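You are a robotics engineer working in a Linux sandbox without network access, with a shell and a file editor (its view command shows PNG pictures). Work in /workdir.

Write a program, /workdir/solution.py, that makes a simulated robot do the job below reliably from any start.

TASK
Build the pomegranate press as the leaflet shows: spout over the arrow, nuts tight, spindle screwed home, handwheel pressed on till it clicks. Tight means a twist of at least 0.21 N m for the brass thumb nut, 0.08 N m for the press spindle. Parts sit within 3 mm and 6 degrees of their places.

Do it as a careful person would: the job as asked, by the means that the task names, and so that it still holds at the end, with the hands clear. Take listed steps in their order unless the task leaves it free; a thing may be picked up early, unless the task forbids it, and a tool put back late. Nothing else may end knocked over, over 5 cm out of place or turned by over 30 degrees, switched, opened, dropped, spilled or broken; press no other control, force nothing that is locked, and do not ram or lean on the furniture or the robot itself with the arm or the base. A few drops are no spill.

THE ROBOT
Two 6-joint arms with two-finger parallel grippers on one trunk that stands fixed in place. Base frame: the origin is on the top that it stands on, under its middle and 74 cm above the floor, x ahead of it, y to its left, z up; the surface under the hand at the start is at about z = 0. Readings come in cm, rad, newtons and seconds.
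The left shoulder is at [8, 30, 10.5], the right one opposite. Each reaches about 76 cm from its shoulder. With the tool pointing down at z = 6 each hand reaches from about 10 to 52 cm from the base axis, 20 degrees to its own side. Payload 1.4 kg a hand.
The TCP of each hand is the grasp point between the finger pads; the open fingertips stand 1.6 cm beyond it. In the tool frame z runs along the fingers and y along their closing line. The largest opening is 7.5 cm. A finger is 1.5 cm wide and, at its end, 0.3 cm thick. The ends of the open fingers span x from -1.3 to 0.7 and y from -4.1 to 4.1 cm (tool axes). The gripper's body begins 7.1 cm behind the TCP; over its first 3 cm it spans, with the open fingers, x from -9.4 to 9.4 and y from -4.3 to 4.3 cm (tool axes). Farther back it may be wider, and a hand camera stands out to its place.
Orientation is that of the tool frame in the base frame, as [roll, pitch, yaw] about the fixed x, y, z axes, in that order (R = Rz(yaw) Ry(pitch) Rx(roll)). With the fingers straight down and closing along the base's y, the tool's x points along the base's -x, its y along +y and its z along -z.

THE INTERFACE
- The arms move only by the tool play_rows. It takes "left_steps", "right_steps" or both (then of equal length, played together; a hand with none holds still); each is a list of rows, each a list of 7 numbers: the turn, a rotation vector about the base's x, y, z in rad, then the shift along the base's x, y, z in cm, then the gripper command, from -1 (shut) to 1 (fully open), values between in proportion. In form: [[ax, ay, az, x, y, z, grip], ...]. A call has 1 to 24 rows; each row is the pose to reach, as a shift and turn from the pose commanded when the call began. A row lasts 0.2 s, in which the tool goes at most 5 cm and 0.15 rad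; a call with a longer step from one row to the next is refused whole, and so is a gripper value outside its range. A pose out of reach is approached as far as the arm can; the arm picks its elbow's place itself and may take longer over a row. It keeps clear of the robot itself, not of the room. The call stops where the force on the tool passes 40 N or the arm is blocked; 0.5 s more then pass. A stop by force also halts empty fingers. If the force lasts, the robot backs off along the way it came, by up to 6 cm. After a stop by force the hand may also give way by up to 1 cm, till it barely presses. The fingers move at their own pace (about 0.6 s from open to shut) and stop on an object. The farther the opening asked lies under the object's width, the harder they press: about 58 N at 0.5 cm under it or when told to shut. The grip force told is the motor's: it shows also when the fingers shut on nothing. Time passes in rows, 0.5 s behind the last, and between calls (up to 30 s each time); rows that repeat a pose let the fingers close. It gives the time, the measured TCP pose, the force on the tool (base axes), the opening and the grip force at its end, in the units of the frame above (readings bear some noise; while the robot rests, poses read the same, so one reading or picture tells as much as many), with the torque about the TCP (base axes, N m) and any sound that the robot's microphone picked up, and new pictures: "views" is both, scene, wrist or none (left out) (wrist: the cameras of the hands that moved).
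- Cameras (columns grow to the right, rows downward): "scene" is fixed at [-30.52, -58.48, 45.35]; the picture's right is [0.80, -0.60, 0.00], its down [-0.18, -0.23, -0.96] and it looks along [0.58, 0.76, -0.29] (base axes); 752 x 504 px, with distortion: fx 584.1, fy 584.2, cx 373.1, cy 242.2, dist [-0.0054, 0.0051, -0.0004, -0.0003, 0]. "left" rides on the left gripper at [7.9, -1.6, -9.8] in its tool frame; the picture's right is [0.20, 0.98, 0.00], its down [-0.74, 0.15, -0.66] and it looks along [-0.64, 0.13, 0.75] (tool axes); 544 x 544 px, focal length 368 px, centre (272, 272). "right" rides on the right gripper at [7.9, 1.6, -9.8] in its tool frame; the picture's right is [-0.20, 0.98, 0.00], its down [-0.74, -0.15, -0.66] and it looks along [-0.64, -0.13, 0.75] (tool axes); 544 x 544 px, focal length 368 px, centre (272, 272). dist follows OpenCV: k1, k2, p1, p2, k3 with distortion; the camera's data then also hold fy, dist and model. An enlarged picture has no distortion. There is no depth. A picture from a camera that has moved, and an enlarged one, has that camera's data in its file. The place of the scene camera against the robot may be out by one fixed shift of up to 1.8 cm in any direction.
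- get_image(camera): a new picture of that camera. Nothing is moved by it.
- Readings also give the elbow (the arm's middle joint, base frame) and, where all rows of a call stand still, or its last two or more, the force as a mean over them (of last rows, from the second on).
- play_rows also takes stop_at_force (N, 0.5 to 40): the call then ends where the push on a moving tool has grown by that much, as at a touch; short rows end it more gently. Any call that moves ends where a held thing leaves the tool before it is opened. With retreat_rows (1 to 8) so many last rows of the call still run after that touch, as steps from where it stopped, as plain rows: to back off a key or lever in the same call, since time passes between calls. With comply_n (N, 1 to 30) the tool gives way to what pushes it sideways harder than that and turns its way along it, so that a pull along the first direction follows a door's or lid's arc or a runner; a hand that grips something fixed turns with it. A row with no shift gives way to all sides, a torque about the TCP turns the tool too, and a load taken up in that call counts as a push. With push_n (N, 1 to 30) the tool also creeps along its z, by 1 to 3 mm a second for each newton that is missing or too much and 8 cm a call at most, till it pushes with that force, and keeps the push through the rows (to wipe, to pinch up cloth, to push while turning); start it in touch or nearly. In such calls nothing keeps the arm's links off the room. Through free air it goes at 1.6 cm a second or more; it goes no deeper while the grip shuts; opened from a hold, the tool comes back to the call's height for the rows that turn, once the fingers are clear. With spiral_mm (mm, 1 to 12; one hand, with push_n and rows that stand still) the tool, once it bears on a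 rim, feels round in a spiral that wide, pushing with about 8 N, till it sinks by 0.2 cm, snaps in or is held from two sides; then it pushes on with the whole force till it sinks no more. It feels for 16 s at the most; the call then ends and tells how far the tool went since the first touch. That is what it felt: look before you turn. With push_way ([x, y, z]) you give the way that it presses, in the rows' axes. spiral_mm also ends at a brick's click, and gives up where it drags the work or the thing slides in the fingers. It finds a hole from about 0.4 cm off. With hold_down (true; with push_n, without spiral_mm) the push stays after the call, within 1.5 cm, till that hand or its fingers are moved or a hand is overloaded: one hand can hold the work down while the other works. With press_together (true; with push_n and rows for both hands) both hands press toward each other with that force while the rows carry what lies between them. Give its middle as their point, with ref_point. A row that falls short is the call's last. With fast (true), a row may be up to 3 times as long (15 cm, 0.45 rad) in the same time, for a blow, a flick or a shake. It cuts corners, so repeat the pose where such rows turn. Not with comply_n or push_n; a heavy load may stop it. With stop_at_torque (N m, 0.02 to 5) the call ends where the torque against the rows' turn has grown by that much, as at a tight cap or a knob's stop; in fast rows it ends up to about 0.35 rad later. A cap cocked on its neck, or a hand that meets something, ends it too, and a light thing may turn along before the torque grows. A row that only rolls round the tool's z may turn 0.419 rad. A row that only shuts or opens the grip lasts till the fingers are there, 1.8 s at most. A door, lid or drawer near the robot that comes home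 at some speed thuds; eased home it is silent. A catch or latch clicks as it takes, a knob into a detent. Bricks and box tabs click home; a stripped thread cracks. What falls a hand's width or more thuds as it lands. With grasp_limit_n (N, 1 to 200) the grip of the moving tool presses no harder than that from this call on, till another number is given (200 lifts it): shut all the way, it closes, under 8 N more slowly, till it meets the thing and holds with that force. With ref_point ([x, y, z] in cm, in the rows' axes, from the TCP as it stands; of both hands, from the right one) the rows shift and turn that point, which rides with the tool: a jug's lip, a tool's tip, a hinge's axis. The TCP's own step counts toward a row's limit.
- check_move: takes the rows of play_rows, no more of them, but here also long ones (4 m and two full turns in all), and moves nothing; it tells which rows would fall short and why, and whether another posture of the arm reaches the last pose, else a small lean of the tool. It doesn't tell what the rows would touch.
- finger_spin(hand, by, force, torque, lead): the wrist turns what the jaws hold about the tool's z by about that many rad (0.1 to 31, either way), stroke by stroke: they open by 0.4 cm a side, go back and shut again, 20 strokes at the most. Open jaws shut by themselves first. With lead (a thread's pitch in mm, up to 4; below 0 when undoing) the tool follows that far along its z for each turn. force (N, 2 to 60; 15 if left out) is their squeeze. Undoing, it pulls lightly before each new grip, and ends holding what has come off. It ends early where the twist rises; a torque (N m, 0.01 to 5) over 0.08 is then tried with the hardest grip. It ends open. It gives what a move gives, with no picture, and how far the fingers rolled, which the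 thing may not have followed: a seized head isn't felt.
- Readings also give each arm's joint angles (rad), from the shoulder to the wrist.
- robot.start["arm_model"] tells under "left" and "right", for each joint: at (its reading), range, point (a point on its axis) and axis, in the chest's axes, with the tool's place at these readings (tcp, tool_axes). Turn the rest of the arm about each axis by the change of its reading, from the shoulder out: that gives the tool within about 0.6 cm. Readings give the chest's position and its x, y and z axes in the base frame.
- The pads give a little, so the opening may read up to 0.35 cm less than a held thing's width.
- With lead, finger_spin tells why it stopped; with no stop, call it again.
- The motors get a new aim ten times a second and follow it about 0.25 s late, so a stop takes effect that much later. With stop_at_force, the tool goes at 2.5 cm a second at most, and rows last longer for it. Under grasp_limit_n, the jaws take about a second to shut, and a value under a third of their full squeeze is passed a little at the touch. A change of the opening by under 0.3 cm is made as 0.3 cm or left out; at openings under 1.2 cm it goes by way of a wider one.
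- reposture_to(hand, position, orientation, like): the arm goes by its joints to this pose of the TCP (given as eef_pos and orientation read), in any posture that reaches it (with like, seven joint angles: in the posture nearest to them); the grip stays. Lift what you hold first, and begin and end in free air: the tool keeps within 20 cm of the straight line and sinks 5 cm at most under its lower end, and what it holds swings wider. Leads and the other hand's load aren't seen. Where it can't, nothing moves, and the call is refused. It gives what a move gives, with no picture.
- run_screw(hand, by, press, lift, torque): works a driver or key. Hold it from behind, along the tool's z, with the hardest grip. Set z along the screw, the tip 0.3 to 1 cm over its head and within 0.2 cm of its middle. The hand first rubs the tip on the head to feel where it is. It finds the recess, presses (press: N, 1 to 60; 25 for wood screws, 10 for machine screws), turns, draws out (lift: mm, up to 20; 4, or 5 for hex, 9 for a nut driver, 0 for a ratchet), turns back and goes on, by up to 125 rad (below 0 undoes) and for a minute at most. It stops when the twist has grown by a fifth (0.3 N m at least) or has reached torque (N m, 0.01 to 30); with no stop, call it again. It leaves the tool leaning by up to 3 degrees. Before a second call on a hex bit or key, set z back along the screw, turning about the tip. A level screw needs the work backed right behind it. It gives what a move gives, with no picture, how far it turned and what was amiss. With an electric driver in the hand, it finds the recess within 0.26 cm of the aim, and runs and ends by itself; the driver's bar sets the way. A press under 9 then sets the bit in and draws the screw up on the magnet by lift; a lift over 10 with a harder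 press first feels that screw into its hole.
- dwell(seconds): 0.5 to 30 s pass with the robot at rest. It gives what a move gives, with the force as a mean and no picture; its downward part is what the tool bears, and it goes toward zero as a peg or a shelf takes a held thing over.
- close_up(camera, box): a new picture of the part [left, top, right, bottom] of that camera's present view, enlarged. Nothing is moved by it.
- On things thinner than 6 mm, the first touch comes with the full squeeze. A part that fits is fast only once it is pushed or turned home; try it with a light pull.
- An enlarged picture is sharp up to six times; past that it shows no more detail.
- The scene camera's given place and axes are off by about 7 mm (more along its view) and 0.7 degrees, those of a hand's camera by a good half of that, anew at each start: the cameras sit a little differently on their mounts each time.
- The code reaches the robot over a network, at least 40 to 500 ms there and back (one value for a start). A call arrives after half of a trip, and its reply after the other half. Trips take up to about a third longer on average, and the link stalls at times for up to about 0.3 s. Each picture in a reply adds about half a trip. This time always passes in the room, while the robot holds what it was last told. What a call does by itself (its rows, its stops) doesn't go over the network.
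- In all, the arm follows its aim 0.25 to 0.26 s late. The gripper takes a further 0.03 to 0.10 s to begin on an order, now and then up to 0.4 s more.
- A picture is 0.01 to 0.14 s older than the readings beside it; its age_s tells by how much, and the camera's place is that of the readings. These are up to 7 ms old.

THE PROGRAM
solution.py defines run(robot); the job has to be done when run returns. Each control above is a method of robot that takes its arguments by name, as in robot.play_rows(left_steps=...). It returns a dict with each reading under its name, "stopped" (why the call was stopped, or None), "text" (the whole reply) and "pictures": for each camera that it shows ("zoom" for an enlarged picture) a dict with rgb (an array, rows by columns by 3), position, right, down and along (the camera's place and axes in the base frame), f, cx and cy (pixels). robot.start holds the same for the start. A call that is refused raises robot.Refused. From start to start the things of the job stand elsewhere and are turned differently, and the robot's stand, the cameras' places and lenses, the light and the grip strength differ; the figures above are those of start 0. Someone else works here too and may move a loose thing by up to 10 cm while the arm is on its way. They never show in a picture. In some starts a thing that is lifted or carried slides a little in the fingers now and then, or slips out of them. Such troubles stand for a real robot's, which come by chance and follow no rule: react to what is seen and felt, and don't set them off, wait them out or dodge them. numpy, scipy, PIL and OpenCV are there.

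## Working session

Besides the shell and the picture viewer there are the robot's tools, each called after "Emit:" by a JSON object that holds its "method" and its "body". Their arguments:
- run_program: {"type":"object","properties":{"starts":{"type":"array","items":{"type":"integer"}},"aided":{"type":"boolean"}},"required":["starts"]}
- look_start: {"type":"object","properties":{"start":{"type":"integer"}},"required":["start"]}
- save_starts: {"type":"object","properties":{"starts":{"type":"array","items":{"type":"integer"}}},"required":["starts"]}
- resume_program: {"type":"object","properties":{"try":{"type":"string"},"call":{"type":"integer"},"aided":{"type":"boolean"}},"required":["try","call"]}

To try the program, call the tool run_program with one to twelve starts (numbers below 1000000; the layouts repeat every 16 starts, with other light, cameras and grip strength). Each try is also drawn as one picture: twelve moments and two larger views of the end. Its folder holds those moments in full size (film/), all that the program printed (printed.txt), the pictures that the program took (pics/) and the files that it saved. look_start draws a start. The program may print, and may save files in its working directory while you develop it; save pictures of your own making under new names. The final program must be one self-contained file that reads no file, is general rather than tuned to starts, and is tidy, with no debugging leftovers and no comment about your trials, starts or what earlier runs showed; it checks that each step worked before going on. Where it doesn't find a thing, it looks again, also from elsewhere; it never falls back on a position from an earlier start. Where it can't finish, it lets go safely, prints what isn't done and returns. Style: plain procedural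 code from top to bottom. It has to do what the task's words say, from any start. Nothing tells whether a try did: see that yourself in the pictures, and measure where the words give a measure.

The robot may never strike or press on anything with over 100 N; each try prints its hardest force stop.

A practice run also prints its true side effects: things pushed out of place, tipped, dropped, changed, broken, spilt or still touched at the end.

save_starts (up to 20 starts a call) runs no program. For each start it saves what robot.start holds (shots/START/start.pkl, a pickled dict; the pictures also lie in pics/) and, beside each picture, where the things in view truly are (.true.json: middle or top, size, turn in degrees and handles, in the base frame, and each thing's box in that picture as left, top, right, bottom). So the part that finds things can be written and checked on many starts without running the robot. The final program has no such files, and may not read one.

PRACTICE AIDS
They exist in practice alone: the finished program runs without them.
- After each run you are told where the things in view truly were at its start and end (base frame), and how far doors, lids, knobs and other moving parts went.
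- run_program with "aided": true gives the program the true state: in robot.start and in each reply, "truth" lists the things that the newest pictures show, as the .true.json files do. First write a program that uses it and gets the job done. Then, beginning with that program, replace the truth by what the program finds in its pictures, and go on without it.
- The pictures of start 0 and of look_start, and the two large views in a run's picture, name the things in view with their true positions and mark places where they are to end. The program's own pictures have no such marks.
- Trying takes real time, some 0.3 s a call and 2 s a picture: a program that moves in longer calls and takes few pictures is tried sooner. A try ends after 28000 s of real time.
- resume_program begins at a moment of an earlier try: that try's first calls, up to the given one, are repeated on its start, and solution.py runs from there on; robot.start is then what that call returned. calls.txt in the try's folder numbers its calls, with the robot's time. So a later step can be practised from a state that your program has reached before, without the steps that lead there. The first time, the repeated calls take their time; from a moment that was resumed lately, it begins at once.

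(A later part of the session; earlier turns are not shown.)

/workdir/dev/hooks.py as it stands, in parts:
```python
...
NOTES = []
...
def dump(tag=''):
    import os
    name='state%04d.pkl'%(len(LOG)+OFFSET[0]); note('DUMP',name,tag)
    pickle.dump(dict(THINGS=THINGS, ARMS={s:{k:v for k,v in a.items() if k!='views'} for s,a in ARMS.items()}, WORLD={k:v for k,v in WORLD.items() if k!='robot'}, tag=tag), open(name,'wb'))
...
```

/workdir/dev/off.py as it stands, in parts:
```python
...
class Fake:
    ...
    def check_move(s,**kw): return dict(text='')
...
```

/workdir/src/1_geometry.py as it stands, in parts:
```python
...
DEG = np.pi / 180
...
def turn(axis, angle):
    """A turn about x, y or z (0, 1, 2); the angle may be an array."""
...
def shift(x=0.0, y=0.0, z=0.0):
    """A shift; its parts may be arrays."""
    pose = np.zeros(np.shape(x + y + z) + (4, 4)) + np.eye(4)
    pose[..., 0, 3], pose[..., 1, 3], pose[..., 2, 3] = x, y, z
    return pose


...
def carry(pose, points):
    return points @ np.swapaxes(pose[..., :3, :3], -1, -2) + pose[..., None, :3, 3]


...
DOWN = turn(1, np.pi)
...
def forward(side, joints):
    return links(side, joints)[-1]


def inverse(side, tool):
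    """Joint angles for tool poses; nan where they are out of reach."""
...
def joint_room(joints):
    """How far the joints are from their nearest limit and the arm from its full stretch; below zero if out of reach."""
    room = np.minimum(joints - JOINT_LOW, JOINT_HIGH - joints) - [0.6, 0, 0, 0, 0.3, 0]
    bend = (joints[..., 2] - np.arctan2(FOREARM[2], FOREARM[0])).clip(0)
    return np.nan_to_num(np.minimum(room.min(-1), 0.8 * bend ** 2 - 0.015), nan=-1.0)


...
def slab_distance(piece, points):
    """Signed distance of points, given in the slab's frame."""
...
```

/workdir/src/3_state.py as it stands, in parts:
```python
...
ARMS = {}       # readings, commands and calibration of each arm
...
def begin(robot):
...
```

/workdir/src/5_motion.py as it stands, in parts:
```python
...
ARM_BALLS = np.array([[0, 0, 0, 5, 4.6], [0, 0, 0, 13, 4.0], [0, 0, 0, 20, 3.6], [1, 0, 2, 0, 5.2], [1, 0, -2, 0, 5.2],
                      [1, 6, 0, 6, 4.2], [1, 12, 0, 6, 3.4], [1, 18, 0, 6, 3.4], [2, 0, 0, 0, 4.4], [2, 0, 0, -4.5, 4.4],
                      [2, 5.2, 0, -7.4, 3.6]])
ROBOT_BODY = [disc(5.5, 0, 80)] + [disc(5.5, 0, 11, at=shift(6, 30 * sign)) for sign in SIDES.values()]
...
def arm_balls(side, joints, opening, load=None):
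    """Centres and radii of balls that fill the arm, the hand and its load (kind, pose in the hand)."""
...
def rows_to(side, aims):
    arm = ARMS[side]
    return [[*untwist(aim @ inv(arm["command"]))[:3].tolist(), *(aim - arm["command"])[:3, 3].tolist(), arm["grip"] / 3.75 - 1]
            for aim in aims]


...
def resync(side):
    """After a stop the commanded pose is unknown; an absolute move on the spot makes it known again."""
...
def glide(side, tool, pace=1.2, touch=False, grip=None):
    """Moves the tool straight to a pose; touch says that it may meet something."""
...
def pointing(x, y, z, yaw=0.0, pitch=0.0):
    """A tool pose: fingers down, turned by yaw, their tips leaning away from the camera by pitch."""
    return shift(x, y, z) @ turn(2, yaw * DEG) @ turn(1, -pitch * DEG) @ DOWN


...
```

```bash
cd /workdir && cat src/3_state.py; cat dev/hooks.py dev/off.py; sed -n 60,134p src/2_parts.py
```

```text
# ---------------------------------------------------------------- what is known

WORLD = {}      # the robot, the filter's covariance and a few settings
ARMS = {}       # readings, commands and calibration of each arm
THINGS = []     # what has been found, each with its pose
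WOBBLE = np.repeat([0.25 * DEG, 0.13], 3)       # the part of the hand's error that changes with posture


class Trouble(Exception):
    """A step has not worked."""


def add_states(spread):
    """Gives the filter further unknowns; returns where they begin."""
    count = len(WORLD["cov"])
    WORLD["cov"] = np.pad(WORLD["cov"], (0, len(spread)))
    WORLD["cov"][count:, count:] = np.diag(np.square(spread))
    return count


def begin(robot):
    WORLD.update(robot=robot, cov=np.zeros((0, 0)), random=np.random.default_rng(0), keep_out=[], decoys=[], heard="")
    THINGS.clear()
    for side in SIDES:
        # Unknowns of an arm: joint offsets, wobble of the hand, place of the camera.
        first = add_states(np.r_[np.array([1.2, 1.2, 1.2, 2.5, 2.5, 3.0]) * DEG, WOBBLE, [0.4 * DEG] * 3, 0.3, 0.3, 0.5])
        read = read_pose(robot.start, side)
        ARMS[side] = dict(first=first, offsets=np.zeros(6), wobble=np.zeros(6), mount=MOUNT[side], load=None,
                          joints=inverse(side, read), seen_at=inverse(side, read), command=read, grip=7.5, opening=7.5,
                          lead=np.tile([0, 0.33 * DEG], (6, 1)), lead_cov=np.tile(np.diag([0.3 * DEG, 0.2 * DEG]) ** 2, (6, 1, 1)),
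                          way=np.zeros(6), astray=False, shunned=[],
                          origin=robot.start["pictures"][side]["position"] - (read @ MOUNT[side])[:3, 3])


def read_pose(reply, side):
    pose = shift(*reply[side + "_eef_pos"])
    pose[:3, :3] = Rotation.from_euler("xyz", reply[side + "_orientation"]).as_matrix()
    return pose


def tool_at(side, joints=None):
    """Where the tool truly is at these joint readings (the present ones if none are given)."""
    arm = ARMS[side]
    return forward(side, (arm["joints"] if joints is None else joints) + arm["offsets"]) @ twist(arm["wobble"])


def joints_for(side, tool):
    """The joint readings at which the tool truly has this pose."""
    return inverse(side, tool @ inv(twist(ARMS[side]["wobble"]))) - ARMS[side]["offsets"]


def pose_of(thing):
    """A held thing's pose is kept in the tool frame, any other in the base frame."""
    return tool_at(thing["hand"]) @ thing["pose"] if thing["hand"] else thing["pose"]


def middle_of(kind, pose):
    return carry(pose, KINDS[kind]["middle"][None])[0]


def spread_of(pose, tilt, spin, flat, tall):
    """Covariance of a pose in its own frame, from spreads along the axes of its parent frame."""
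    axes = np.kron(np.eye(2), pose[:3, :3])
    return axes.T @ np.diag(np.square([tilt * DEG, tilt * DEG, spin * DEG, flat, flat, tall])) @ axes


def set_pose(thing, pose, cov, hand=None):
    """Starts a thing's pose afresh."""
    own = slice(thing["first"], thing["first"] + 6)
    WORLD["cov"][own] = WORLD["cov"][:, own] = 0
    thing.update(pose=pose, hand=hand, lost=False)
    loosen(thing, cov)


def loosen(thing, cov):
    """Makes a thing's pose less certain; the spin of a round thing is no unknown."""
    own, free = slice(thing["first"], thing["first"] + 6), np.ones(6)
    free[2] = KINDS[thing["kind"]]["folds"] != ROUND
    WORLD["cov"][own, own] += cov * np.outer(free, free)


def add_thing(kind, pose, cov):
    THINGS.append(dict(kind=kind, first=add_states(np.zeros(6)), placed=False, fixed=False, misses=0, seen_from=np.zeros(3)))
    set_pose(THINGS[-1], pose, cov)
    return THINGS[-1]


def tie(thing, pose, rates, hand=None):
    """Gives a thing a pose whose error follows the filter's other unknowns at these rates."""
    own, shared = slice(thing["first"], thing["first"] + 6), rates @ WORLD["cov"]
    shared[:, own] = shared @ rates.T
    WORLD["cov"][own], WORLD["cov"][:, own] = shared, shared.T
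    thing.update(pose=pose, hand=hand)


def attach(anchor, kind, offset, spreads):
    """Adds a thing that lies at this offset from another, give or take the spreads."""
    thing = add_thing(kind, np.eye(4), np.zeros((6, 6)))
    tie(thing, anchor["pose"] @ offset, adjoint(inv(offset)) @ own_rates(anchor["first"]))
    loosen(thing, spread_of(thing["pose"], *spreads))
    return thing


def own_rates(first):
    return np.eye(len(WORLD["cov"]))[first:first + 6]


def things_of(kind):
    return [thing for thing in THINGS if thing["kind"] == kind and not thing["lost"]]


def obstacles(ignore=()):
    """The solids and poses of the robot's body and of all known things that stand about."""
    return [(ROBOT_BODY, np.eye(4))] + [(KINDS[thing["kind"]]["solids"], thing["pose"]) for thing in THINGS
                                        if not (thing["hand"] or thing["lost"] or any(thing is other for other in ignore))]
import pickle, time, traceback, copy
LOG = []
USUAL = ('taken', 't', 'stopped', 'text', 'pictures', 'truth')
NOTES = []
CANDS = []
def note(*a):
    with np.printoptions(precision=2, suppress=True, linewidth=200):
        NOTES.append('%d: ' % (len(LOG) + OFFSET[0]) + ' '.join(('%.2f' % x if isinstance(x, (float, np.floating)) else str(x)) for x in a))
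class Spy:
    def __init__(s, robot): s.r = robot; s.start = robot.start; s.Refused = robot.Refused
    def __getattr__(s, name):
        def f(**kw):
            r = getattr(s.r, name)(**kw)
            LOG.append(dict(name=name, kw=kw, r={k: (v if k != 'pictures' else {a: {c: d for c, d in b.items() if c != 'rgb'} for a, b in v.items()}) for k, v in r.items() if k != 'text' or r.get('stopped') or 'out of reach' in v}))
            if r.get('stopped'): note('STOP', name, r['stopped'])
            for k in r:
                if k not in USUAL and not k.startswith(('left_', 'right_', 'chest')) and 'allow a turn' not in k and not k.startswith(('stops so', 'stopped in', 'every row')): note('SAYS', k, r[k])
            return r
        return f
def hooked(inner):
    def run(robot):
        t0 = time.process_time()
        try: inner(Spy(robot))
        except Exception: print(traceback.format_exc()[-300:]); NOTES.append(traceback.format_exc()); dump('crash')
        print('calls', len(LOG), 'cpu %.0f' % (time.process_time() - t0))
        pickle.dump(dict(log=LOG, offset=OFFSET[0], start={k: (v if k != 'pictures' else {a: {c: d for c, d in b.items() if c != 'rgb'} for a, b in v.items()}) for k, v in robot.start.items()}), open('log.pkl', 'wb'))
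        open('notes.txt', 'w').write('\n'.join(NOTES) + '\n')
    return run
SHOW = dict(on=True, dir='.')
def show(shot, name=None):
    note('fits', ' '.join('%s%s:%.2f/%d/%.1f' % ('' if t else '!', k[:5], f['share'], f['count'], f['surprise']) for k, t, f in shot.get('fits', [])))
    if not SHOW['on']: return
    im = cv2.resize(shot['colours'].clip(0, 255).astype(np.uint8)[..., ::-1], None, fx=1.5, fy=1.5, interpolation=cv2.INTER_CUBIC)
    for k, t, f in shot.get('fits', []):
        for (u, v), g in zip(f['pixels'], f['there']):
            cv2.circle(im, (int(((u + .5) * 1.5 - .5) * 16), int(((v + .5) * 1.5 - .5) * 16)), 14, ((0, 255, 0) if t else (0, 255, 255)) if g > 0.5 else ((255, 160, 0) if t else (255, 0, 255)), -1, cv2.LINE_AA, 4)
    cv2.imwrite('%s/v%04d.jpg' % (SHOW['dir'], len(LOG) + OFFSET[0]), im, [cv2.IMWRITE_JPEG_QUALITY, 88])
NAME={'juice pan':'pan','basket floor':'floor','oak stave':'stave','basket hoop':'hoop','pressing plunger':'plunger','crossbar':'bar','washer':'washer','brass thumb nut':'nut','press spindle':'spindle','handwheel':'wheel','parts board':'block','stave block':'rack','press base':'base'}
def truth(*kinds):
    for e in LOG[::-1]:
        if e['r'].get('truth'):
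            note('TRUTH', '; '.join('%s %s y%s t%s'%(NAME.get(t['name'],t['name']),t.get('centre'),t.get('yaw'),t.get('tilt')) for t in e['r'].get('truth') or [] if NAME.get(t['name']) in kinds)); return
def dump(tag=''):
    import os
    name='state%04d.pkl'%(len(LOG)+OFFSET[0]); note('DUMP',name,tag)
    pickle.dump(dict(THINGS=THINGS, ARMS={s:{k:v for k,v in a.items() if k!='views'} for s,a in ARMS.items()}, WORLD={k:v for k,v in WORLD.items() if k!='robot'}, tag=tag), open(name,'wb'))
OFFSET=[0]
def restore(robot, blob, call):
    import base64, zlib
    d=pickle.loads(zlib.decompress(base64.b64decode(blob))); OFFSET[0]=call
    THINGS[:]=d['THINGS']; ARMS.update(d['ARMS']); [a.setdefault('shunned',[]) for a in ARMS.values()]; WORLD.update(d['WORLD'],robot=robot); WORLD.setdefault('heard','')
    for t in THINGS: t.setdefault('fixed',False); t.setdefault('misses',0); t.setdefault('seen_from',np.zeros(3))
    for t in things_of('room'):
        t['lost']=True; t['kind']='wall'; b=things_of('base')[0]
        for k,o in (('wall',shift(y=42.3)),('leaflet',shift(-1.2,22.6)),('housing',shift(51.6,12.4))): attach(b,k,o,(0,0,0,0))['fixed']=True
def listing():
    note('THINGS','; '.join('%s%s %.1f %.1f %.1f a%.0f%s'%('LOST ' if t['lost'] else '',t['kind'],*middle_of(t['kind'],pose_of(t)),np.degrees(np.arctan2(t['pose'][1,0],t['pose'][0,0])),' L' if t['pose'][2,2]<0.9 else '') for t in THINGS if t['kind'] not in('stave','washer','wall')), 'pics', sum(e['name']=='get_image' for e in LOG))
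def true_near(thing):
    for e in LOG[::-1]:
        if isinstance(e, dict) and e['r'].get('truth'):
            p=middle_of(thing['kind'],pose_of(thing)); ts=[t for t in e['r']['truth'] if NAME.get(t['name'])==thing['kind']]
            if not ts: return ''
            t=min(ts,key=lambda t: norm(p-t['centre'])); return 'T%s y%s t%s'%(t['centre'],t.get('yaw'),t.get('tilt'))
    return ''
def resume(robot):
    import base64, zlib
    def miss(blob):
        d=pickle.loads(zlib.decompress(base64.b64decode(blob))); s=robot.start
        if 'left_eef_pos' in s: return sum(norm(forward(k,d['ARMS'][k]['joints'])[:3,3]-s[k+'_eef_pos']) for k in SIDES)
        return min(norm((forward(k,d['ARMS'][k]['joints'])@MOUNT[k])[:3,3]+d['ARMS'][k]['origin']-p['position']) for k,p in s['pictures'].items() if k in SIDES)
    blob,call=min(RESUME,key=lambda r:miss(r[0])); restore(robot,blob,call); note('resumed',call,miss(blob)); return call
def vacant(kind, anchor, places): return [p for p in places if not any(t['placed'] and norm(error_of(t, anchor['pose'] @ p)[3:]) < 1 for t in things_of(kind))]
def last_reading(side): r=[e['r'] for e in LOG if 'left_force' in e['r']][-1]; return 'F%s M%s w%s'%(r[side+'_force'],r[side+'_ft_torque'],r[side+'_gripper_width'])
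"""offline: load the source, hooks and a saved state"""
import pickle,glob,sys,os,time,numpy as np,base64,zlib
exec(compile(''.join(open(f).read() for f in sorted(glob.glob('/workdir/src/[0-9]*.py')))+open('/workdir/dev/hooks.py').read(),'all','exec'))
np.set_printoptions(precision=2,suppress=True,linewidth=200)
def load(run,call):
    restore(None,base64.b64encode(zlib.compress(open('/workdir/runs/%s/state%04d.pkl'%(run,call),'rb').read())),call)
class Fake:
    """kinematic stand-in: the arm goes where it is told, pictures confirm everything"""
    Refused=RuntimeError
    def __init__(s): s.T={k:ARMS[k]['command'].copy() for k in SIDES}; s.w={k:ARMS[k]['opening'] for k in SIDES}; s.n=0; s.stop=0
    def reply(s):
        r=dict(stopped=None,text=''); LOG.append(dict(name='play',r={}))
        for k,T in s.T.items():
            r[k+'_eef_pos']=T[:3,3].copy(); r[k+'_orientation']=Rotation.from_matrix(T[:3,:3]).as_euler('xyz'); r[k+'_gripper_width']=s.w[k]; r[k+'_joint angles']=np.zeros(7)
            r[k+'_force']=r[k+'_ft_torque']=np.zeros(3)
        return r
    def play_rows(s,**kw):
        for k in SIDES:
            if k+'_steps' in kw:
                a=kw[k+'_steps'][-1]; s.n+=len(kw[k+'_steps']); T=s.T[k].copy(); T[:3,:3]=Rotation.from_rotvec(a[:3]).as_matrix()@T[:3,:3]; T[:3,3]+=a[3:6]; s.T[k]=T; s.w[k]=max((a[6]+1)*3.75,s.stop)
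        return s.reply()
    def reposture_to(s,**kw): return s.reply()
    def check_move(s,**kw): return dict(text='')
def fake():
    global observe,grip,learn_lead,fit_thing
    F=WORLD['robot']=Fake(); observe=lambda *a,**k: dict(there=True); learn_lead=lambda *a: None; fit_thing=lambda *a: True
    for a in ARMS.values(): a['lead']=np.zeros((6,2))
    real=grip
    def grip(side,thing,grasp): F.stop=grasp[1]; real(side,thing,grasp)
    real_release=release
    def rel(*a): F.stop=0; real_release(*a)
    globals()['release']=rel
    return F
def shot_at(run,call):
    """lets the next get_image return the picture of that call of a run; gives its camera"""
    from PIL import Image
    d=pickle.load(open(f'/workdir/runs/{run}/log.pkl','rb')); log=d['log']; off=d.get('offset',0)
    files=[f for f in sorted(glob.glob(f'/workdir/runs/{run}/pics/*.png')) if not os.path.basename(f).startswith('000_')]
    shots=[i for i,e in enumerate(log) if e['r'].get('pictures')]; files=dict(zip(shots[::-1],files[::-1]))
    i=call-1-off; r=log[i]['r']; k=list(r['pictures'])[0]
    for e in log[:i][::-1]:
        if 'left_eef_pos' in e['r']: take_readings(e['r']); break
    class R:
        def get_image(s,camera): return dict(pictures={camera:dict(r['pictures'][k],rgb=np.array(Image.open(files[i]).convert('RGB')))})
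    WORLD['robot']=R(); OFFSET[0]=call; LOG[:]=[]; SHOW['dir']='/workdir/tmp'
    return k
    "bar": kind_of([slab(10.9, 1.7, 1.56, 0, 1.57, bevel=0.1), cut_out(0.65, 0.65, 0.65, 1.57, shift())]
                   + [cut_out(0.49, 0.49, 0.49, 1.57, at) for at in POSTS], RED, 2),
    "washer": kind_of([disc(1.2, 0, 0.25, hole=0.43, edges="tbT")], STEEL, ROUND, True),
    "nut": kind_of([disc(1.38, 0.64, 2, hole=0.4, edges="tbsT"), disc(0.96, 0, 0.66, hole=0.4, edges="bsB")], BRASS, ROUND,
                   rests=[lying(1.38, 90, 1.2), lying(0, 180, 2)], perch=0.1),
    "spindle": kind_of([disc(0.54, 0, 4.4, edges="bs", bevel=0.12), disc(1.38, 4.4, 6), disc(0.5, 6, 7, edges="ts", bevel=0.08)],
                       BRIGHT_STEEL, ROUND, rests=[lying(1.2, 80, 3.7)], perch=0.1, share=0.45, merit=0.57),
    "wheel": kind_of([disc(3.56, 0, 0.86, hole=2.63, edges="tbTB", bevel=0.42), disc(2.8, 0.2, 0.7, edges=""),
                      disc(1.2, 0, 2.36, edges="ts", bevel=0.3)], BLACK, ROUND, merit=0.79),
    "rack": kind_of([slab(9.5, 4, 1.05, 0, 1.9)], PINE, 2),
    "block": kind_of([slab(8.5, 4, 0.6, 0, 1.72), cut_out(0.68, 0.68, 0.68, 1.72, shift(5.75))]
                     + [slab(2, 0.3, 0.05, -0.8, 0, at=at, edges="") for at in BLOCK_PLACES], PINE),
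    # What stands round the kit: its leaflet on a stand, and the wall with the other kit's housing and leaflet.
    "leaflet": kind_of([slab(21.2, 16, 0.05, -0.3, 0, at=turn(0, 61.5 * DEG) @ shift(y=16), edges="t")]
                       + [slab(21, 2, 0.1, 0, 1.8 * y - 4, at=shift(y=y), edges="") for y in (5, 9, 13, 17)], PAPER, painted=1),
    "housing": kind_of([slab(7.3, 8.2, 1.2, 0, 9.7)], WHITE, 2),
    "wall": kind_of([slab(110, 3, 0.1, 0, 70, at=shift(y=3), edges=""),
                     slab(25, 16, 0.1, -3, 0, at=shift(78, -20.5) @ turn(0, 61.5 * DEG) @ shift(y=16), edges="")], None),
}
for holder, part, places, colour in (("rack", "stave", RACK_PLACES, OAK), ("block", "washer", BLOCK_PLACES, PINE)):
    KINDS["full " + holder] = kind_of(KINDS[holder]["solids"] + [piece for place in places for piece in moved_by(
        KINDS[part]["solids"], place)], colour, KINDS[holder]["folds"])


def pinches(places, width, pitches, depths, free=35):
    """Ways to grip a part: rows of tool pose in the part's frame, width between the pads, and cost.

    At each place the pads close along y.  The tool is pitched about that line, at little cost up to free
    degrees, and the place lies depth beyond the TCP.
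    """
    return [(place @ turn(1, -pitch * DEG) @ DOWN @ shift(0.35 - 0.3 * depth, 0, -depth), width,
             0.25 * (pitch / free) ** 2 + 1.2 * (depth - depths[0]) + cost)
            for place, cost in places for pitch in pitches for depth in depths]


def round_the_wall(radius, height, angles):
    """Places on a round wall, set so that it meets the middle of the pads and is not turned by them."""
    return [(turn(2, angle * DEG) @ shift(0, radius, height) @ turn(2, flip) @ shift(-0.3), 0)
            for angle in angles for flip in (0, np.pi)]


STEEP, ALL_ROUND = range(-40, 71, 10), range(-150, 151, 10)
GRASPS = {
    "pan": pinches(round_the_wall(6.86, 1.5, range(0, 360, 15)), 0.35, range(-45, 46, 15), (0.6, 0.9), 20),
    "floor": pinches(round_the_wall(4.5, 1.25, (0, 22.5)), 2.45, range(-40, 41, 10), (1.0, 1.25), 20),
    "stave": pinches([(shift(z=6.8), 0)], 0.77, STEEP, (0.5, 0.8, 1.1), 25)
             + pinches([(shift(z=6.5) @ turn(2, np.pi / 2), 1.5)], 2.9, ALL_ROUND, (0.8, 1.3), 70),
    "hoop": pinches(round_the_wall(4.78, 1.55, (0,)), 1.6, range(-40, 41, 10), (0.3, 0.6), 20),
    "plunger": pinches([(shift(z=z), 0) for z in (7.2, 6.2, 5.2)], 2.2, range(-110, 111, 10), (0.3, 0.8)),
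    "bar": pinches([(shift(x, 0, 0.95), (x / 2.5) ** 2) for x in range(-6, 7)], 3.4, range(-60, 61, 10), (0.65, 0.9), 50),
    "washer": pinches([(shift(z=0.125), 0)], 2.4, STEEP, (1.0, 1.2, 1.35)),
    "nut": pinches([(shift(z=1.35), 0)], 2.76, ALL_ROUND, (0.6, 0.9), 50)
           + pinches([(shift(z=1.05), 1)], 2.76, [*range(-170, -109, 10), *range(110, 181, 10)], (1.0, 1.2), 90)
           + pinches([(shift(z=1) @ turn(0, sign * np.pi / 2), 3) for sign in (1, -1)], 2.0, (0,), (0.7, 1.1)),
    "spindle": pinches([(shift(z=5.2), 0)], 2.8, ALL_ROUND, (0.5, 0.9, 1.2), 50)
               + pinches([(shift(z=z), 4 - z / 2) for z in (3.4, 2.2, 1.0)], 1.2, ALL_ROUND, (1.1, 1.35), 50),
    "wheel": pinches([(shift(z=1.75), 0)], 2.4, STEEP, (0.85, 1.05, 1.25)),
}


def fitting(entry, rise, lift=3.0, drop=0.0, guided=False):
    """How a part goes in: from this high over its place it meets others, the hand comes from rise above and has
    lifted it by lift, and it is let go drop above its place.  A guided part goes on a pin or into a bore.

    within is how far from its place a picture may show it.
    """
    return dict(entry=entry, rise=rise, lift=lift, drop=drop, guided=guided, within=0.45 if guided else 0.28)


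FITTINGS = {"pan": fitting(0.7, 5), "floor": fitting(1.8, 5), "stave": fitting(1.35, 9, 9), "hoop": fitting(1.5, 3.5),
            "plunger": fitting(6.5, 8.5, 5), "bar": fitting(3.6, 4.8), "washer": fitting(1.9, 3.2, drop=0.7, guided=True),
            "nut": fitting(0.95, 2.5, guided=True), "spindle": fitting(1.87, 3.2, guided=True),
            "wheel": fitting(0.8, 2.5, guided=True)}
# A thread's pitch, the way from its start to its seat, and the twist (N m) that it is tightened with.
THREADS = {"nut": dict(pitch=0.125, way=0.7, twist=0.38), "spindle": dict(pitch=0.175, way=1.0, twist=0.2)}
```

```bash
cd /workdir && N(){ grep -vE "settle|fits|DUMP|SAYS stop|SAYS every" runs/$1/notes.txt | awk -F: -v a=$2 -v b=$3 '$1>=a && $1<=b' | cut -c1-210; }; echo 74; N 027_start74 780 830; echo ...; N 027_start74 925 1010
```

```text
74
780: STOP play_rows stopped in row 16 (left hand): the torque grew by the amount asked; the commanded pose is now the measured one
780: stroke 1408.80 18.07 room 65.00 -60.00 turned 108.05 stopped in row 16 (left hand): the torque grew by the amount asked; the commanded pose is now the measured one T[30.0, 17.2, 18.9] y-170.0 t0 F[4.3, -1.
787: STOP play_rows stopped in row 6 (left hand): the torque grew by the amount asked; the commanded pose is now the measured one
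787: stroke 1420.80 18.07 room 65.00 -60.00 turned 8.11 stopped in row 6 (left hand): the torque grew by the amount asked; the commanded pose is now the measured one T[30.0, 17.2, 18.9] y-177.0 t0 F[0.4, 1.7, 0
794: STOP play_rows stopped in row 6 (left hand): the torque grew by the amount asked; the commanded pose is now the measured one
794: stroke 1429.80 18.07 room 65.00 -60.00 turned 8.63 stopped in row 6 (left hand): the torque grew by the amount asked; the commanded pose is now the measured one T[30.0, 17.2, 18.9] y-178.0 t0 F[-0.7, 0.8, 
799: RESULT nut [-0.07  0.26  0.  ] [ 0.06 -0.09  0.01] T[30.0, 17.2, 18.9] y-178.0 t0 
799: plan nut 1 1.64 0.57 grasp [0.   0.52 0.   0.15 0.   1.95] False
800: SAYS right hand would fall short row 1, 2 (row 1: joint 4 at its end (1 is at the shoulder); short by 13.2 cm and 1.292 rad; no clear posture reaches the last pose from here; it does with the tool turned b
800: guard right hand would fall short: row 1, 2 (row 1: joint 4 at its end (1 is at the shoulder); short by 13.2 cm and 1.292 rad; no clear posture reaches the 
800: plan nut 1 1.64 0.57 grasp [0.   0.7  0.   0.26 0.   1.92] False
801: SAYS right hand would fall short row 1, 2 (row 1: joint 4 at its end (1 is at the shoulder); short by 21.4 cm and 1.379 rad; another posture of the arm reaches the last pose)
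801: guard right hand would fall short: row 1, 2 (row 1: joint 4 at its end (1 is at the shoulder); short by 21.4 cm and 1.379 rad; another posture of the arm re
806: SAYS right hand out of reach, approached as far as the arm can row 2 (row 2: the arm would meet the robot's body; short by 0.5 cm and 0.017 rad)
806: TROUBLE the arm was stopped on its way T[30.0, 17.2, 18.9] y-178.0 t0 
810: fingers right 0.99 1.83
810: plan nut 1 1.77 0.58 grasp [0.   0.52 0.   0.15 0.   1.95] False
811: SAYS right hand would fall short row 1, 2 (row 1: joint 4 at its end (1 is at the shoulder); short by 8.5 cm and 2.059 rad; no clear posture reaches the last pose from here; it does with the tool turned by
811: guard right hand would fall short: row 1, 2 (row 1: joint 4 at its end (1 is at the shoulder); short by 8.5 cm and 2.059 rad; no clear posture reaches the l
811: plan nut 1 2.11 0.58 grasp [0.   0.52 0.   0.15 0.   1.95] False
812: SAYS right hand would fall short row 1, 2 (row 1: joint 4 at its end (1 is at the shoulder); short by 2.5 cm and 0.07 rad; no clear posture reaches the last pose from here; it does with the tool turned by 
812: guard right hand would fall short: row 1, 2 (row 1: joint 4 at its end (1 is at the shoulder); short by 2.5 cm and 0.07 rad; no clear posture reaches the la
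812: plan nut 1 2.24 0.58 grasp [ 0.   -0.35  0.   -0.36  0.    1.86] False
813: SAYS right hand would fall short row 2 (row 2: the arm would meet the robot's body; short by 7.0 cm and 0.0 rad; no clear posture reaches the last pose from here; it does with the tool turned by [-0.419, 0
813: guard right hand would fall short: row 2 (row 2: the arm would meet the robot's body; short by 7.0 cm and 0.0 rad; no clear posture reaches the last pose fr
813: plan nut 1 2.29 0.66 grasp [ 0.   -0.35  0.   -0.36  0.    1.86] False
814: SAYS right hand would fall short row 2 (row 2: the arm would meet the robot's body; short by 6.5 cm and 0.0 rad; no clear posture reaches the last pose from here; it does with the tool turned by [-0.454, 0
814: guard right hand would fall short: row 2 (row 2: the arm would meet the robot's body; short by 6.5 cm and 0.0 rad; no clear posture reaches the last pose fr
814: plan nut 1 2.59 0.66 grasp [0.   0.52 0.   0.38 0.   2.17] False
815: SAYS right hand would fall short row 1 (row 1: joint 4 at its end (1 is at the shoulder); short by 6.4 cm and 0.698 rad; another posture of the arm reaches the last pose)
815: guard right hand would fall short: row 1 (row 1: joint 4 at its end (1 is at the shoulder); short by 6.4 cm and 0.698 rad; another posture of the arm reache
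823: before grip [ 0.    0.    0.    0.07 -0.02  0.  ]
826: in hand [ 0.01 -0.01  0.    0.06 -0.01  0.  ] 2.66
...
925: stroke 1767.80 18.05 room 70.00 -60.00 turned 130.42 False T[30.0, 17.2, 18.9] y-178.0 t0 F[-0.2, -6.8, 0.3] M[0.11, -0.06, 0.0] w2.59
930: stroke 1786.70 18.02 room 70.00 -60.00 turned 130.85 False T[30.0, 17.2, 18.9] y-178.0 t0 F[-0.1, -6.7, 0.3] M[0.22, -0.07, -0.01] w2.59
935: stroke 1805.60 17.95 room 70.00 -60.00 turned 130.13 False T[30.0, 17.2, 18.9] y-177.0 t0 F[0.6, -1.3, -0.1] M[0.12, 0.11, 0.07] w2.59
940: STOP play_rows stopped in row 4 (right hand): the torque grew by the amount asked; the commanded pose is now the measured one
940: stroke 1818.20 17.94 room 70.00 -60.00 turned 18.63 stopped in row 4 (right hand): the torque grew by the amount asked; the commanded pose is now the measured one T[30.0, 17.2, 18.9] y-177.0 t0 F[1.7, -0.1
946: STOP play_rows stopped in row 14 (right hand): the torque grew by the amount asked; the commanded pose is now the measured one
946: stroke 1830.30 17.93 room 70.00 -60.00 turned 29.40 stopped in row 14 (right hand): the torque grew by the amount asked; the commanded pose is now the measured one T[30.0, 17.2, 18.9] y-177.0 t0 F[-1.6, -0
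952: STOP play_rows stopped in row 4 (right hand): the torque grew by the amount asked; the commanded pose is now the measured one
952: stroke 1838.00 17.94 room 70.00 -60.00 turned 4.13 stopped in row 4 (right hand): the torque grew by the amount asked; the commanded pose is now the measured one T[30.0, 17.2, 18.9] y-177.0 t0 F[-3.5, -2.0
958: STOP play_rows stopped in row 3 (right hand): the torque grew by the amount asked; the commanded pose is now the measured one
958: stroke 1844.80 17.92 room 70.00 -60.00 turned 0.38 stopped in row 3 (right hand): the torque grew by the amount asked; the commanded pose is now the measured one T[30.0, 17.2, 18.9] y-177.0 t0 F[-2.6, -1.8
963: RESULT nut [ 2.   -4.76  0.  ] [ 0.08  0.02 -0.06] T[30.0, 17.2, 18.9] y-177.0 t0 
963: TROUBLE the nut does not sit in its place T[30.0, 17.2, 18.9] y-177.0 t0 
967: fingers right 0.95 1.83
967: detect nut 0.85 [30.34 -2.08 17.96]
967: turning 0 [ 0.   -0.7   0.   -0.52  0.    1.7 ] 5.00
975: before grip [-0.    0.    0.    0.07  0.04  0.04]
982: STOP play_rows stopped in row 4 (left hand): the torque grew by the amount asked; the commanded pose is now the measured one
982: stroke 1887.00 18.02 room 5.00 -75.00 turned 14.90 stopped in row 4 (left hand): the torque grew by the amount asked; the commanded pose is now the measured one T[30.0, 17.2, 18.9] y-177.0 t0 F[1.0, 1.3, 0
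991: STOP play_rows stopped in row 8 (left hand): the torque grew by the amount asked; the commanded pose is now the measured one
991: stroke 1898.40 18.04 room 5.00 -75.00 turned 12.96 stopped in row 8 (left hand): the torque grew by the amount asked; the commanded pose is now the measured one T[30.0, 17.2, 18.9] y-177.0 t0 F[0.2, 0.4, 0
998: STOP play_rows stopped in row 8 (left hand): the torque grew by the amount asked; the commanded pose is now the measured one
998: stroke 1907.90 18.03 room 5.00 -75.00 turned 12.90 stopped in row 8 (left hand): the torque grew by the amount asked; the commanded pose is now the measured one T[30.0, 17.2, 18.9] y-177.0 t0 F[-0.3, 0.0, 
1003: RESULT nut [ 0.38 -2.02 -0.  ] [ 0.1   0.05 -0.03] T[30.0, 17.2, 18.9] y-177.0 t0 
1003: TROUBLE the hand cannot get at the spindle  
1006: TROUBLE the hand cannot get at the spindle  
1009: detect spindle 0.66 [ 24.7  -27.83   0.56]
```

```bash
cd /workdir && N(){ grep -vE "settle|fits|DUMP|SAYS stop|SAYS every" runs/$1/notes.txt | awk -F: -v a=$2 -v b=$3 '$1>=a && $1<=b' | cut -c1-210; }; echo 76; grep -n "STOP" runs/027_start76/notes.txt | grep -v torque | cut -c1-200 | head; echo 79; N 027_start79 195 232
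```

```text
76
1136:1106: STOP play_rows stopped in row 9 (left hand): the force on the tool passed its limit at 40 N (the readings are from after the stop); the commanded pose is now the measured one
79
198: line up [ 0.18 -0.1   0.32] [-0.01  0.05  0.05] T[25.7, 28.1, 10.4] y-90.0 t0
199: SAYS left hand out of reach, approached as far as the arm can row 7 (row 7: the arm would meet the robot's body; short by 0.3 cm and 0.0 rad)
199: sink 0.10 [0.14 0.03 0.21] [-0.01 -0.01  0.17] T[25.6, 28.1, 9.5] y-90.0 t0 F[0.8, 0.1, 2.0] M[0.02, 0.05, 0.0] w2.8
200: SAYS left hand out of reach, approached as far as the arm can row 1 (row 1: the arm would meet the robot's body; short by 0.3 cm and 0.017 rad)
200: sink 0.30 [0.14 0.03 0.21] [-0.01 -0.01  0.82] T[25.6, 28.1, 9.5] y-90.0 t0 F[0.1, 0.1, 1.5] M[0.01, 0.06, -0.01] w2.8
201: SAYS left hand out of reach, approached as far as the arm can row 1 (row 1: the arm would meet the robot's body; short by 0.7 cm and 0.017 rad)
201: feel 0.35 [0.14 0.03 0.21] [-0.01 -0.01  0.81] T[25.6, 28.1, 9.5] y-90.0 t0
202: SAYS left hand out of reach, approached as far as the arm can row 1 (row 1: the arm would meet the robot's body; short by 0.5 cm and 0.017 rad)
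202: sink 0.50 [0.14 0.03 0.21] [-0.01 -0.01  0.81] T[25.6, 28.1, 9.5] y-90.0 t0 F[1.0, 1.2, 1.9] M[-0.01, 0.06, -0.03] w2.8
206: line up [ 1.05  0.13 -0.04] [0.08 0.12 0.04] T[25.7, 28.0, 10.4] y-90.0 t0
210: line up [-0.59 -0.01  0.35] [-0.03  0.02 -0.06] T[25.7, 28.1, 10.3] y-90.0 t1
211: sink 0.10 [-0.1  -0.05 -0.02] [-0.05 -0.05  0.05] T[25.6, 28.1, 9.4] y-90.0 t1 F[2.3, 0.1, 2.4] M[-0.01, 0.08, 0.04] w2.8
212: SAYS left hand out of reach, approached as far as the arm can row 4 (row 4: the arm would meet the robot's body; short by 0.5 cm and 0.017 rad)
212: sink 0.30 [ 0.08 -0.04  0.01] [-0.07 -0.04  0.71] T[25.6, 28.1, 9.4] y-90.0 t0 F[0.3, -0.7, 1.4] M[-0.02, 0.06, 0.04] w2.8
213: SAYS left hand out of reach, approached as far as the arm can row 1 (row 1: the arm would meet the robot's body; short by 0.6 cm and 0.017 rad)
213: feel 0.50 [ 0.08 -0.04  0.01] [-0.07 -0.04  0.71] T[25.6, 28.1, 9.4] y-90.0 t0
214: SAYS left hand out of reach, approached as far as the arm can row 1 (row 1: the arm would meet the robot's body; short by 0.4 cm and 0.017 rad)
214: sink 0.50 [ 0.08 -0.04  0.01] [-0.07 -0.04  0.7 ] T[25.6, 28.1, 9.4] y-90.0 t0 F[1.3, -0.6, 2.1] M[0.02, 0.06, 0.04] w2.8
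220: line up [-0.38  0.16 -0.24] [ 0.1   0.05 -0.03] T[25.7, 27.9, 10.3] y-90.0 t1
222: line up [-0.05  0.01 -0.19] [ 0.07 -0.05 -0.09] T[25.6, 28.0, 10.2] y-90.0 t0
223: sink 0.10 [-0.14  0.06 -0.04] [-0.   -0.06  0.09] T[25.6, 28.0, 9.4] y-90.0 t0 F[1.4, -0.3, 2.0] M[0.02, 0.09, 0.04] w2.8
224: SAYS left hand out of reach, approached as far as the arm can row 4 (row 4: the arm would meet the robot's body; short by 0.5 cm and 0.0 rad)
224: sink 0.30 [-0.14  0.06 -0.04] [-0.01 -0.06  0.74] T[25.6, 28.0, 9.4] y-90.0 t0 F[1.1, -1.0, 1.3] M[0.0, 0.06, 0.01] w2.8
225: SAYS left hand out of reach, approached as far as the arm can row 1 (row 1: the arm would meet the robot's body; short by 0.5 cm and 0.017 rad)
225: feel 0.50 [-0.14  0.06 -0.04] [-0.01 -0.06  0.74] T[25.6, 28.0, 9.4] y-90.0 t0
226: SAYS left hand out of reach, approached as far as the arm can row 2 (row 2: the arm would meet the robot's body; short by 0.3 cm and 0.0 rad)
226: sink 0.50 [-0.14  0.06 -0.04] [-0.01 -0.06  0.73] T[25.6, 28.0, 9.4] y-90.0 t0 F[1.7, -0.3, 1.6] M[0.02, 0.06, 0.05] w2.8
226: TROUBLE the stave does not go into its place T[25.6, 28.0, 9.4] y-90.0 t0 
```

```bash
cd /workdir && grep -n "def links" -A14 src/1_geometry.py; grep -n "def hand_balls" -B22 -A22 src/1_geometry.py; grep -n "def joint_room" -B3 -A5 src/1_geometry.py; grep -n "JOINT_LOW\|^MOUNT\|^DOWN" src/1_geometry.py; cat dev/full.py dev/mk.py; N(){ grep -vE "settle|fits|DUMP|SAYS stop|SAYS every" runs/$1/notes.txt | awk -F: -v a=$2 -v b=$3 '$1>=a && $1<=b' | cut -c1-210; }; N 027_start76 1100 1112;  grep -h -o "the arm would meet [a-z' ]*" runs/02[4-7]*/notes.txt | sort | uniq -c
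```

```text
78:def links(side, joints):
79-    """Frames of the shoulder, the elbow, the forearm's end, the wrist and the tool."""
80-    sign, q = SIDES[side], np.moveaxis(joints, -1, 0)
81-    shoulder = shift(6, 30 * sign, 10.5) @ turn(2, -sign * q[0]) @ shift(2) @ turn(1, q[1])
82-    elbow = shoulder @ shift(z=UPPER_ARM) @ turn(1, q[2] - np.pi / 2)
83-    forearm = elbow @ shift(*FOREARM) @ turn(1, q[3] - np.pi / 2)
84-    wrist = forearm @ shift(z=-WRIST) @ turn(0, sign * (q[4] - np.pi / 2))
85-    return shoulder, elbow, forearm, wrist, wrist @ turn(2, sign * q[5]) @ DOWN @ shift(*HAND)
86-
87-
88-def forward(side, joints):
89-    return links(side, joints)[-1]
90-
91-
92-def inverse(side, tool):
108-
109-def joint_room(joints):
110-    """How far the joints are from their nearest limit and the arm from its full stretch; below zero if out of reach."""
111-    room = np.minimum(joints - JOINT_LOW, JOINT_HIGH - joints) - [0.6, 0, 0, 0, 0.3, 0]
112-    bend = (joints[..., 2] - np.arctan2(FOREARM[2], FOREARM[0])).clip(0)
113-    return np.nan_to_num(np.minimum(room.min(-1), 0.8 * bend ** 2 - 0.015), nan=-1.0)
114-
115-
116-def tool_jacobian(side, joints):
117-    """The tool's twist, in its own frame, for each joint."""
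118-    return untwist(inv(forward(side, joints)) @ forward(side, joints + 1e-5 * np.eye(6))).T / 1e-5
119-
120-
121-# ---------------------------------------------------------------- the gripper's shape
122-
123-# Cuts through a finger in the tool frame: z, back x, front x, thickness.
124-FINGER = np.array([[1.56, -0.5, 0.58, 0.27], [0.0, -1.78, 0.67, 0.47], [-1.36, -2.9, 0.74, 0.66],
125-                   [-3.27, -4.5, 0.79, 1.4], [-5.0, -7.3, 0.82, 2.2], [-5.7, -8.6, 0.82, 2.6],
126-                   [-7.1, -8.6, 0.82, 2.6]])
127-
128-
129-@functools.lru_cache(maxsize=None)
130:def hand_balls(side, opening):
131-    """Balls (x, y, z, radius) that fill the gripper and its camera."""
132-    balls = []
133-    for z in (1.42, 1.05, 0.65, 0.2, -0.3, -0.85, -1.6, -2.5, -3.5, -4.6, -6.1):
134-        back, front, thick = (np.interp(-z, -FINGER[:, 0], FINGER[:, k]) for k in (1, 2, 3))
135-        radius, count = thick / 2, int((front - back - thick) / (0.25 + thick * 0.6)) + 2
136-        balls += [(x, sign * (opening / 2 + radius), z, radius) for sign in (1, -1)
137-                  for x in np.linspace(back + radius, front - radius, count)]
138-    balls += [(x, y, -8.3, 1.8) for x in (-7.8, -5.5, -3.1, -0.8) for y in (-2.8, 0, 2.8)]
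139-    balls += [(-4.4, 0, z, 3.7) for z in (-11.5, -14.0, -16.6)]
140-    balls += [(x, -0.2 * x * SIDES[side], z, r) for x, z, r in ((2.5, -12, 1.4), (5.5, -11.3, 1.4), (8.6, -10.6, 2.1))]
141-    return np.array(balls)
142-
143-
144-@functools.lru_cache(maxsize=None)
145-def hand_hulls(opening):
146-    """The gripper as convex pieces, each given by its planes."""
147-    pieces = [[(x, sign * (opening / 2 + y), z) for z, back, front, thick in FINGER[cuts]
148-               for x in (back, front) for y in (0, thick)]
149-              for sign in (1, -1) for cuts in ([0, 1, 2], [2, 3], [3, 4, 6])]
150-    pieces.append([(x, y, z) for x in (-9.4, 0.2) for y in (-4.7, 4.7) for z in (-5.8, -24)])
151-    return [np.unique(ConvexHull(piece).equations.round(5), axis=0) for piece in pieces]
152-
106-                     sign * np.arctan2(axes[..., 1, 0], axes[..., 1, 1])], -1)
107-
108-
109:def joint_room(joints):
110-    """How far the joints are from their nearest limit and the arm from its full stretch; below zero if out of reach."""
111-    room = np.minimum(joints - JOINT_LOW, JOINT_HIGH - joints) - [0.6, 0, 0, 0, 0.3, 0]
112-    bend = (joints[..., 2] - np.arctan2(FOREARM[2], FOREARM[0])).clip(0)
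113-    return np.nan_to_num(np.minimum(room.min(-1), 0.8 * bend ** 2 - 0.015), nan=-1.0)
114-
70:JOINT_LOW = np.array([-2.583, -1.536, 0.035, -1.536, 0.035, -2.059])
73:DOWN = turn(1, np.pi)
74:MOUNT = {"left": twist([-0.5995, -0.4878, 1.3024, 7.86, -1.625, -9.795]),
111:    room = np.minimum(joints - JOINT_LOW, JOINT_HIGH - joints) - [0.6, 0, 0, 0, 0.3, 0]
TRIES = 6
real_run = run
def run(robot):
    if RESUME:
        resume(robot); globals().update(begin=lambda robot: None, survey=lambda: things_of('base')[0])
    try: real_run(robot)
    finally:
        print('troubles', [n.split(' T[')[0].replace(' TROUBLE', '')[:60] for n in NOTES if 'TROUBLE' in n][:8]); dump('end')
"""mk.py dev|final|EXPERIMENT [run call]...: concatenates src/*.py (+dev hooks, +saved states) into solution.py"""
import sys,glob,base64,zlib
text=''.join(open(f).read() for f in sorted(glob.glob('/workdir/src/[0-9]*.py')))
if sys.argv[1]=='final':
    text=''.join(l for l in text.splitlines(True) if '#DBG' not in l)
else:
    text+='\n'+open('/workdir/dev/hooks.py').read()+'\n'
    text+='RESUME=%r\n'%[(base64.b64encode(zlib.compress(open('/workdir/runs/%s/state%04d.pkl'%(r,int(c)),'rb').read())).decode(),int(c)) for r,c in zip(sys.argv[2::2],sys.argv[3::2])]
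    if sys.argv[1]!='dev': text+=open(sys.argv[1]).read()
    text+='\nrun = hooked(run)\n'
open('/workdir/solution.py','w').write(text); compile(text,'solution.py','exec'); print(len(text.splitlines()),'lines')
1100: before grip [-0.   -0.01  0.   -0.01  0.06  0.02]
1102: push 10 F[-2.7, 2.2, 10.8] M[0.05, 0.18, 0.02] w2.26
1103: push 16 F[-7.2, 2.9, 18.6] M[0.05, 0.06, 0.01] w2.26
1104: push 21 F[-11.6, 4.6, 22.0] M[-0.11, -0.05, -0.03] w2.26
1105: push 26 F[-15.4, 3.2, 28.2] M[-0.05, -0.13, 0.03] w2.26
1106: STOP play_rows stopped in row 9 (left hand): the force on the tool passed its limit at 40 N (the readings are from after the stop); the commanded pose is now the measured one
1106: SAYS heard snap
1106: push 30 F[-1.7, 2.0, 0.9] M[-0.38, 0.21, -0.02] w2.27
1111: RESULT wheel [ 0.63 -1.36 -0.  ] [-0.02  0.01 -0.01]  
    186 the arm would meet the robot's body
```

```bash
cd /workdir && cat > dev/probe_guard.py <<'EOF'
def run(robot):
    begin(robot); side='left'; rng=np.random.default_rng(1); out=[]
    glide(side, pointing(36, 29.5, 29, 0, 32), 3.0); resync(side); arm=ARMS[side]
    now=inverse(side, arm['command'])
    while len(out)<900:
        n=4000
        bearing=rng.uniform(-75,75,n)*DEG; z=rng.uniform(1,22,n)**1.0; pitch=rng.uniform(-70,60,n); yaw=rng.uniform(-110,110,n); roll=rng.normal(0,8,n)*(rng.random(n)<0.5)
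        for b,zz,p,y,ro in zip(bearing,z,pitch,yaw,roll):
            rs=np.arange(34,1,-1.0)
            T=shift(6,30,0)@turn(2,b)@shift(rs,0,zz)@turn(2,y*DEG)@turn(1,-p*DEG)@turn(0,ro*DEG)@DOWN
            J=inverse(side,T); ok=joint_room(J)>0.03
            if ok.sum()<6: continue
            c,r=arm_balls(side,np.nan_to_num(J),7.5); hand=slice(len(ARM_BALLS),None)
            g=np.min([(norm(c[:,hand]-c[:,k,None],axis=2)-r[hand]).min(1)-r[k] for k in range(3)]+[np.min([slab_distance(pc,carry(inv(pc['at']),c[:,hand].reshape(-1,3))).reshape(len(c),-1)-r[hand] for pc in ROBOT_BODY],0).min(1)],0)
            g=np.where(ok,g,np.nan)
            st=np.flatnonzero(g>6)
            if not len(st) or not np.nanmin(g)<2: continue
            a=st[-1]; e=a
            while e+1<len(rs) and ok[e+1] and e-a<14: e+=1
            if not g[e]<2: continue
            op=float(rng.choice([1.0,3.5,7.5])); arm['grip']=op
            lead=forward(side,np.linspace(now,J[a],9)[1:])
            rows=rows_to(side,list(lead)+list(T[a+1:e+1]))
            try: txt=robot.check_move(left_steps=rows)['text']
            except robot.Refused as ex: txt='REF '+str(ex)
            out.append(dict(T=T[a:e+1],g=g[a:e+1],txt=txt,op=op,par=(b,zz,p,y,ro)))
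            if len(out)>=900: break
    pickle.dump(out,open('guard.pkl','wb')); NOTES.clear()
EOF
python dev/mk.py dev/probe_guard.py
```

```text
2222 lines
```

Emit:
{"method": "run_program", "body": {"starts": [0]}}

```text
start 0: the program ran to its end; ended at 197 s after 902 calls; force stops 0; side effects: none; picture: runs/028_start0/film.png
truly, at the start (base frame, cm): juice pan middle [11.7, 54.2, 1.1], turned -34.0 degrees; basket floor middle [43.6, 48.6, 0.9], turned -101.0 degrees; oak stave middle [23.0, 10.9, 4.3], turned -101.0 degrees; oak stave middle [22.2, 6.4, 4.3], turned -101.0 degrees; oak stave middle [21.3, 2.0, 4.3], turned -101.0 degrees; oak stave middle [20.4, -2.4, 4.3], turned -101.0 degrees; oak stave middle [27.7, 9.9, 4.3], turned -101.0 degrees; oak stave middle [26.9, 5.5, 4.3], turned -101.0 degrees; oak stave middle [26.0, 1.1, 4.3], turned -101.0 degrees; oak stave middle [25.1, -3.3, 4.3], turned -101.0 degrees; basket hoop middle [39.8, 9.2, 0.9], turned -86.0 degrees; pressing plunger middle [38.9, 62.1, 4.2], turned -79.0 degrees; crossbar middle [42.6, 28.2, 0.8], turned -90.0 degrees; washer middle [41.1, -3.0, 2.7], turned -90.0 degrees; brass thumb nut middle [14.5, 3.8, 1.0], turned -57.0 degrees; brass thumb nut middle [46.9, 5.2, 1.0], turned 150.0 degrees
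truly, at the end (base frame, cm): juice pan middle [11.7, 54.2, 1.1], turned -34.0 degrees; basket floor middle [43.6, 48.6, 0.9], turned -101.0 degrees; oak stave middle [23.0, 10.9, 4.3], turned -101.0 degrees; oak stave middle [22.2, 6.4, 4.3], turned -101.0 degrees; oak stave middle [21.3, 2.0, 4.3], turned -101.0 degrees; oak stave middle [20.4, -2.4, 4.3], turned -101.0 degrees; oak stave middle [27.7, 9.9, 4.3], turned -101.0 degrees; oak stave middle [26.9, 5.5, 4.3], turned -101.0 degrees; oak stave middle [26.0, 1.1, 4.3], turned -101.0 degrees; oak stave middle [25.1, -3.3, 4.3], turned -101.0 degrees; basket hoop middle [39.8, 9.2, 0.9], turned -86.0 degrees; pressing plunger middle [38.9, 62.1, 4.2], turned -79.0 degrees; crossbar middle [42.6, 28.2, 0.8], turned -90.0 degrees; washer middle [41.1, -3.0, 2.7], turned -90.0 degrees; brass thumb nut middle [14.5, 3.8, 1.0], turned -57.0 degrees; brass thumb nut middle [46.9, 5.2, 1.0], turned 150.0 degrees
calls 902 cpu 5
```

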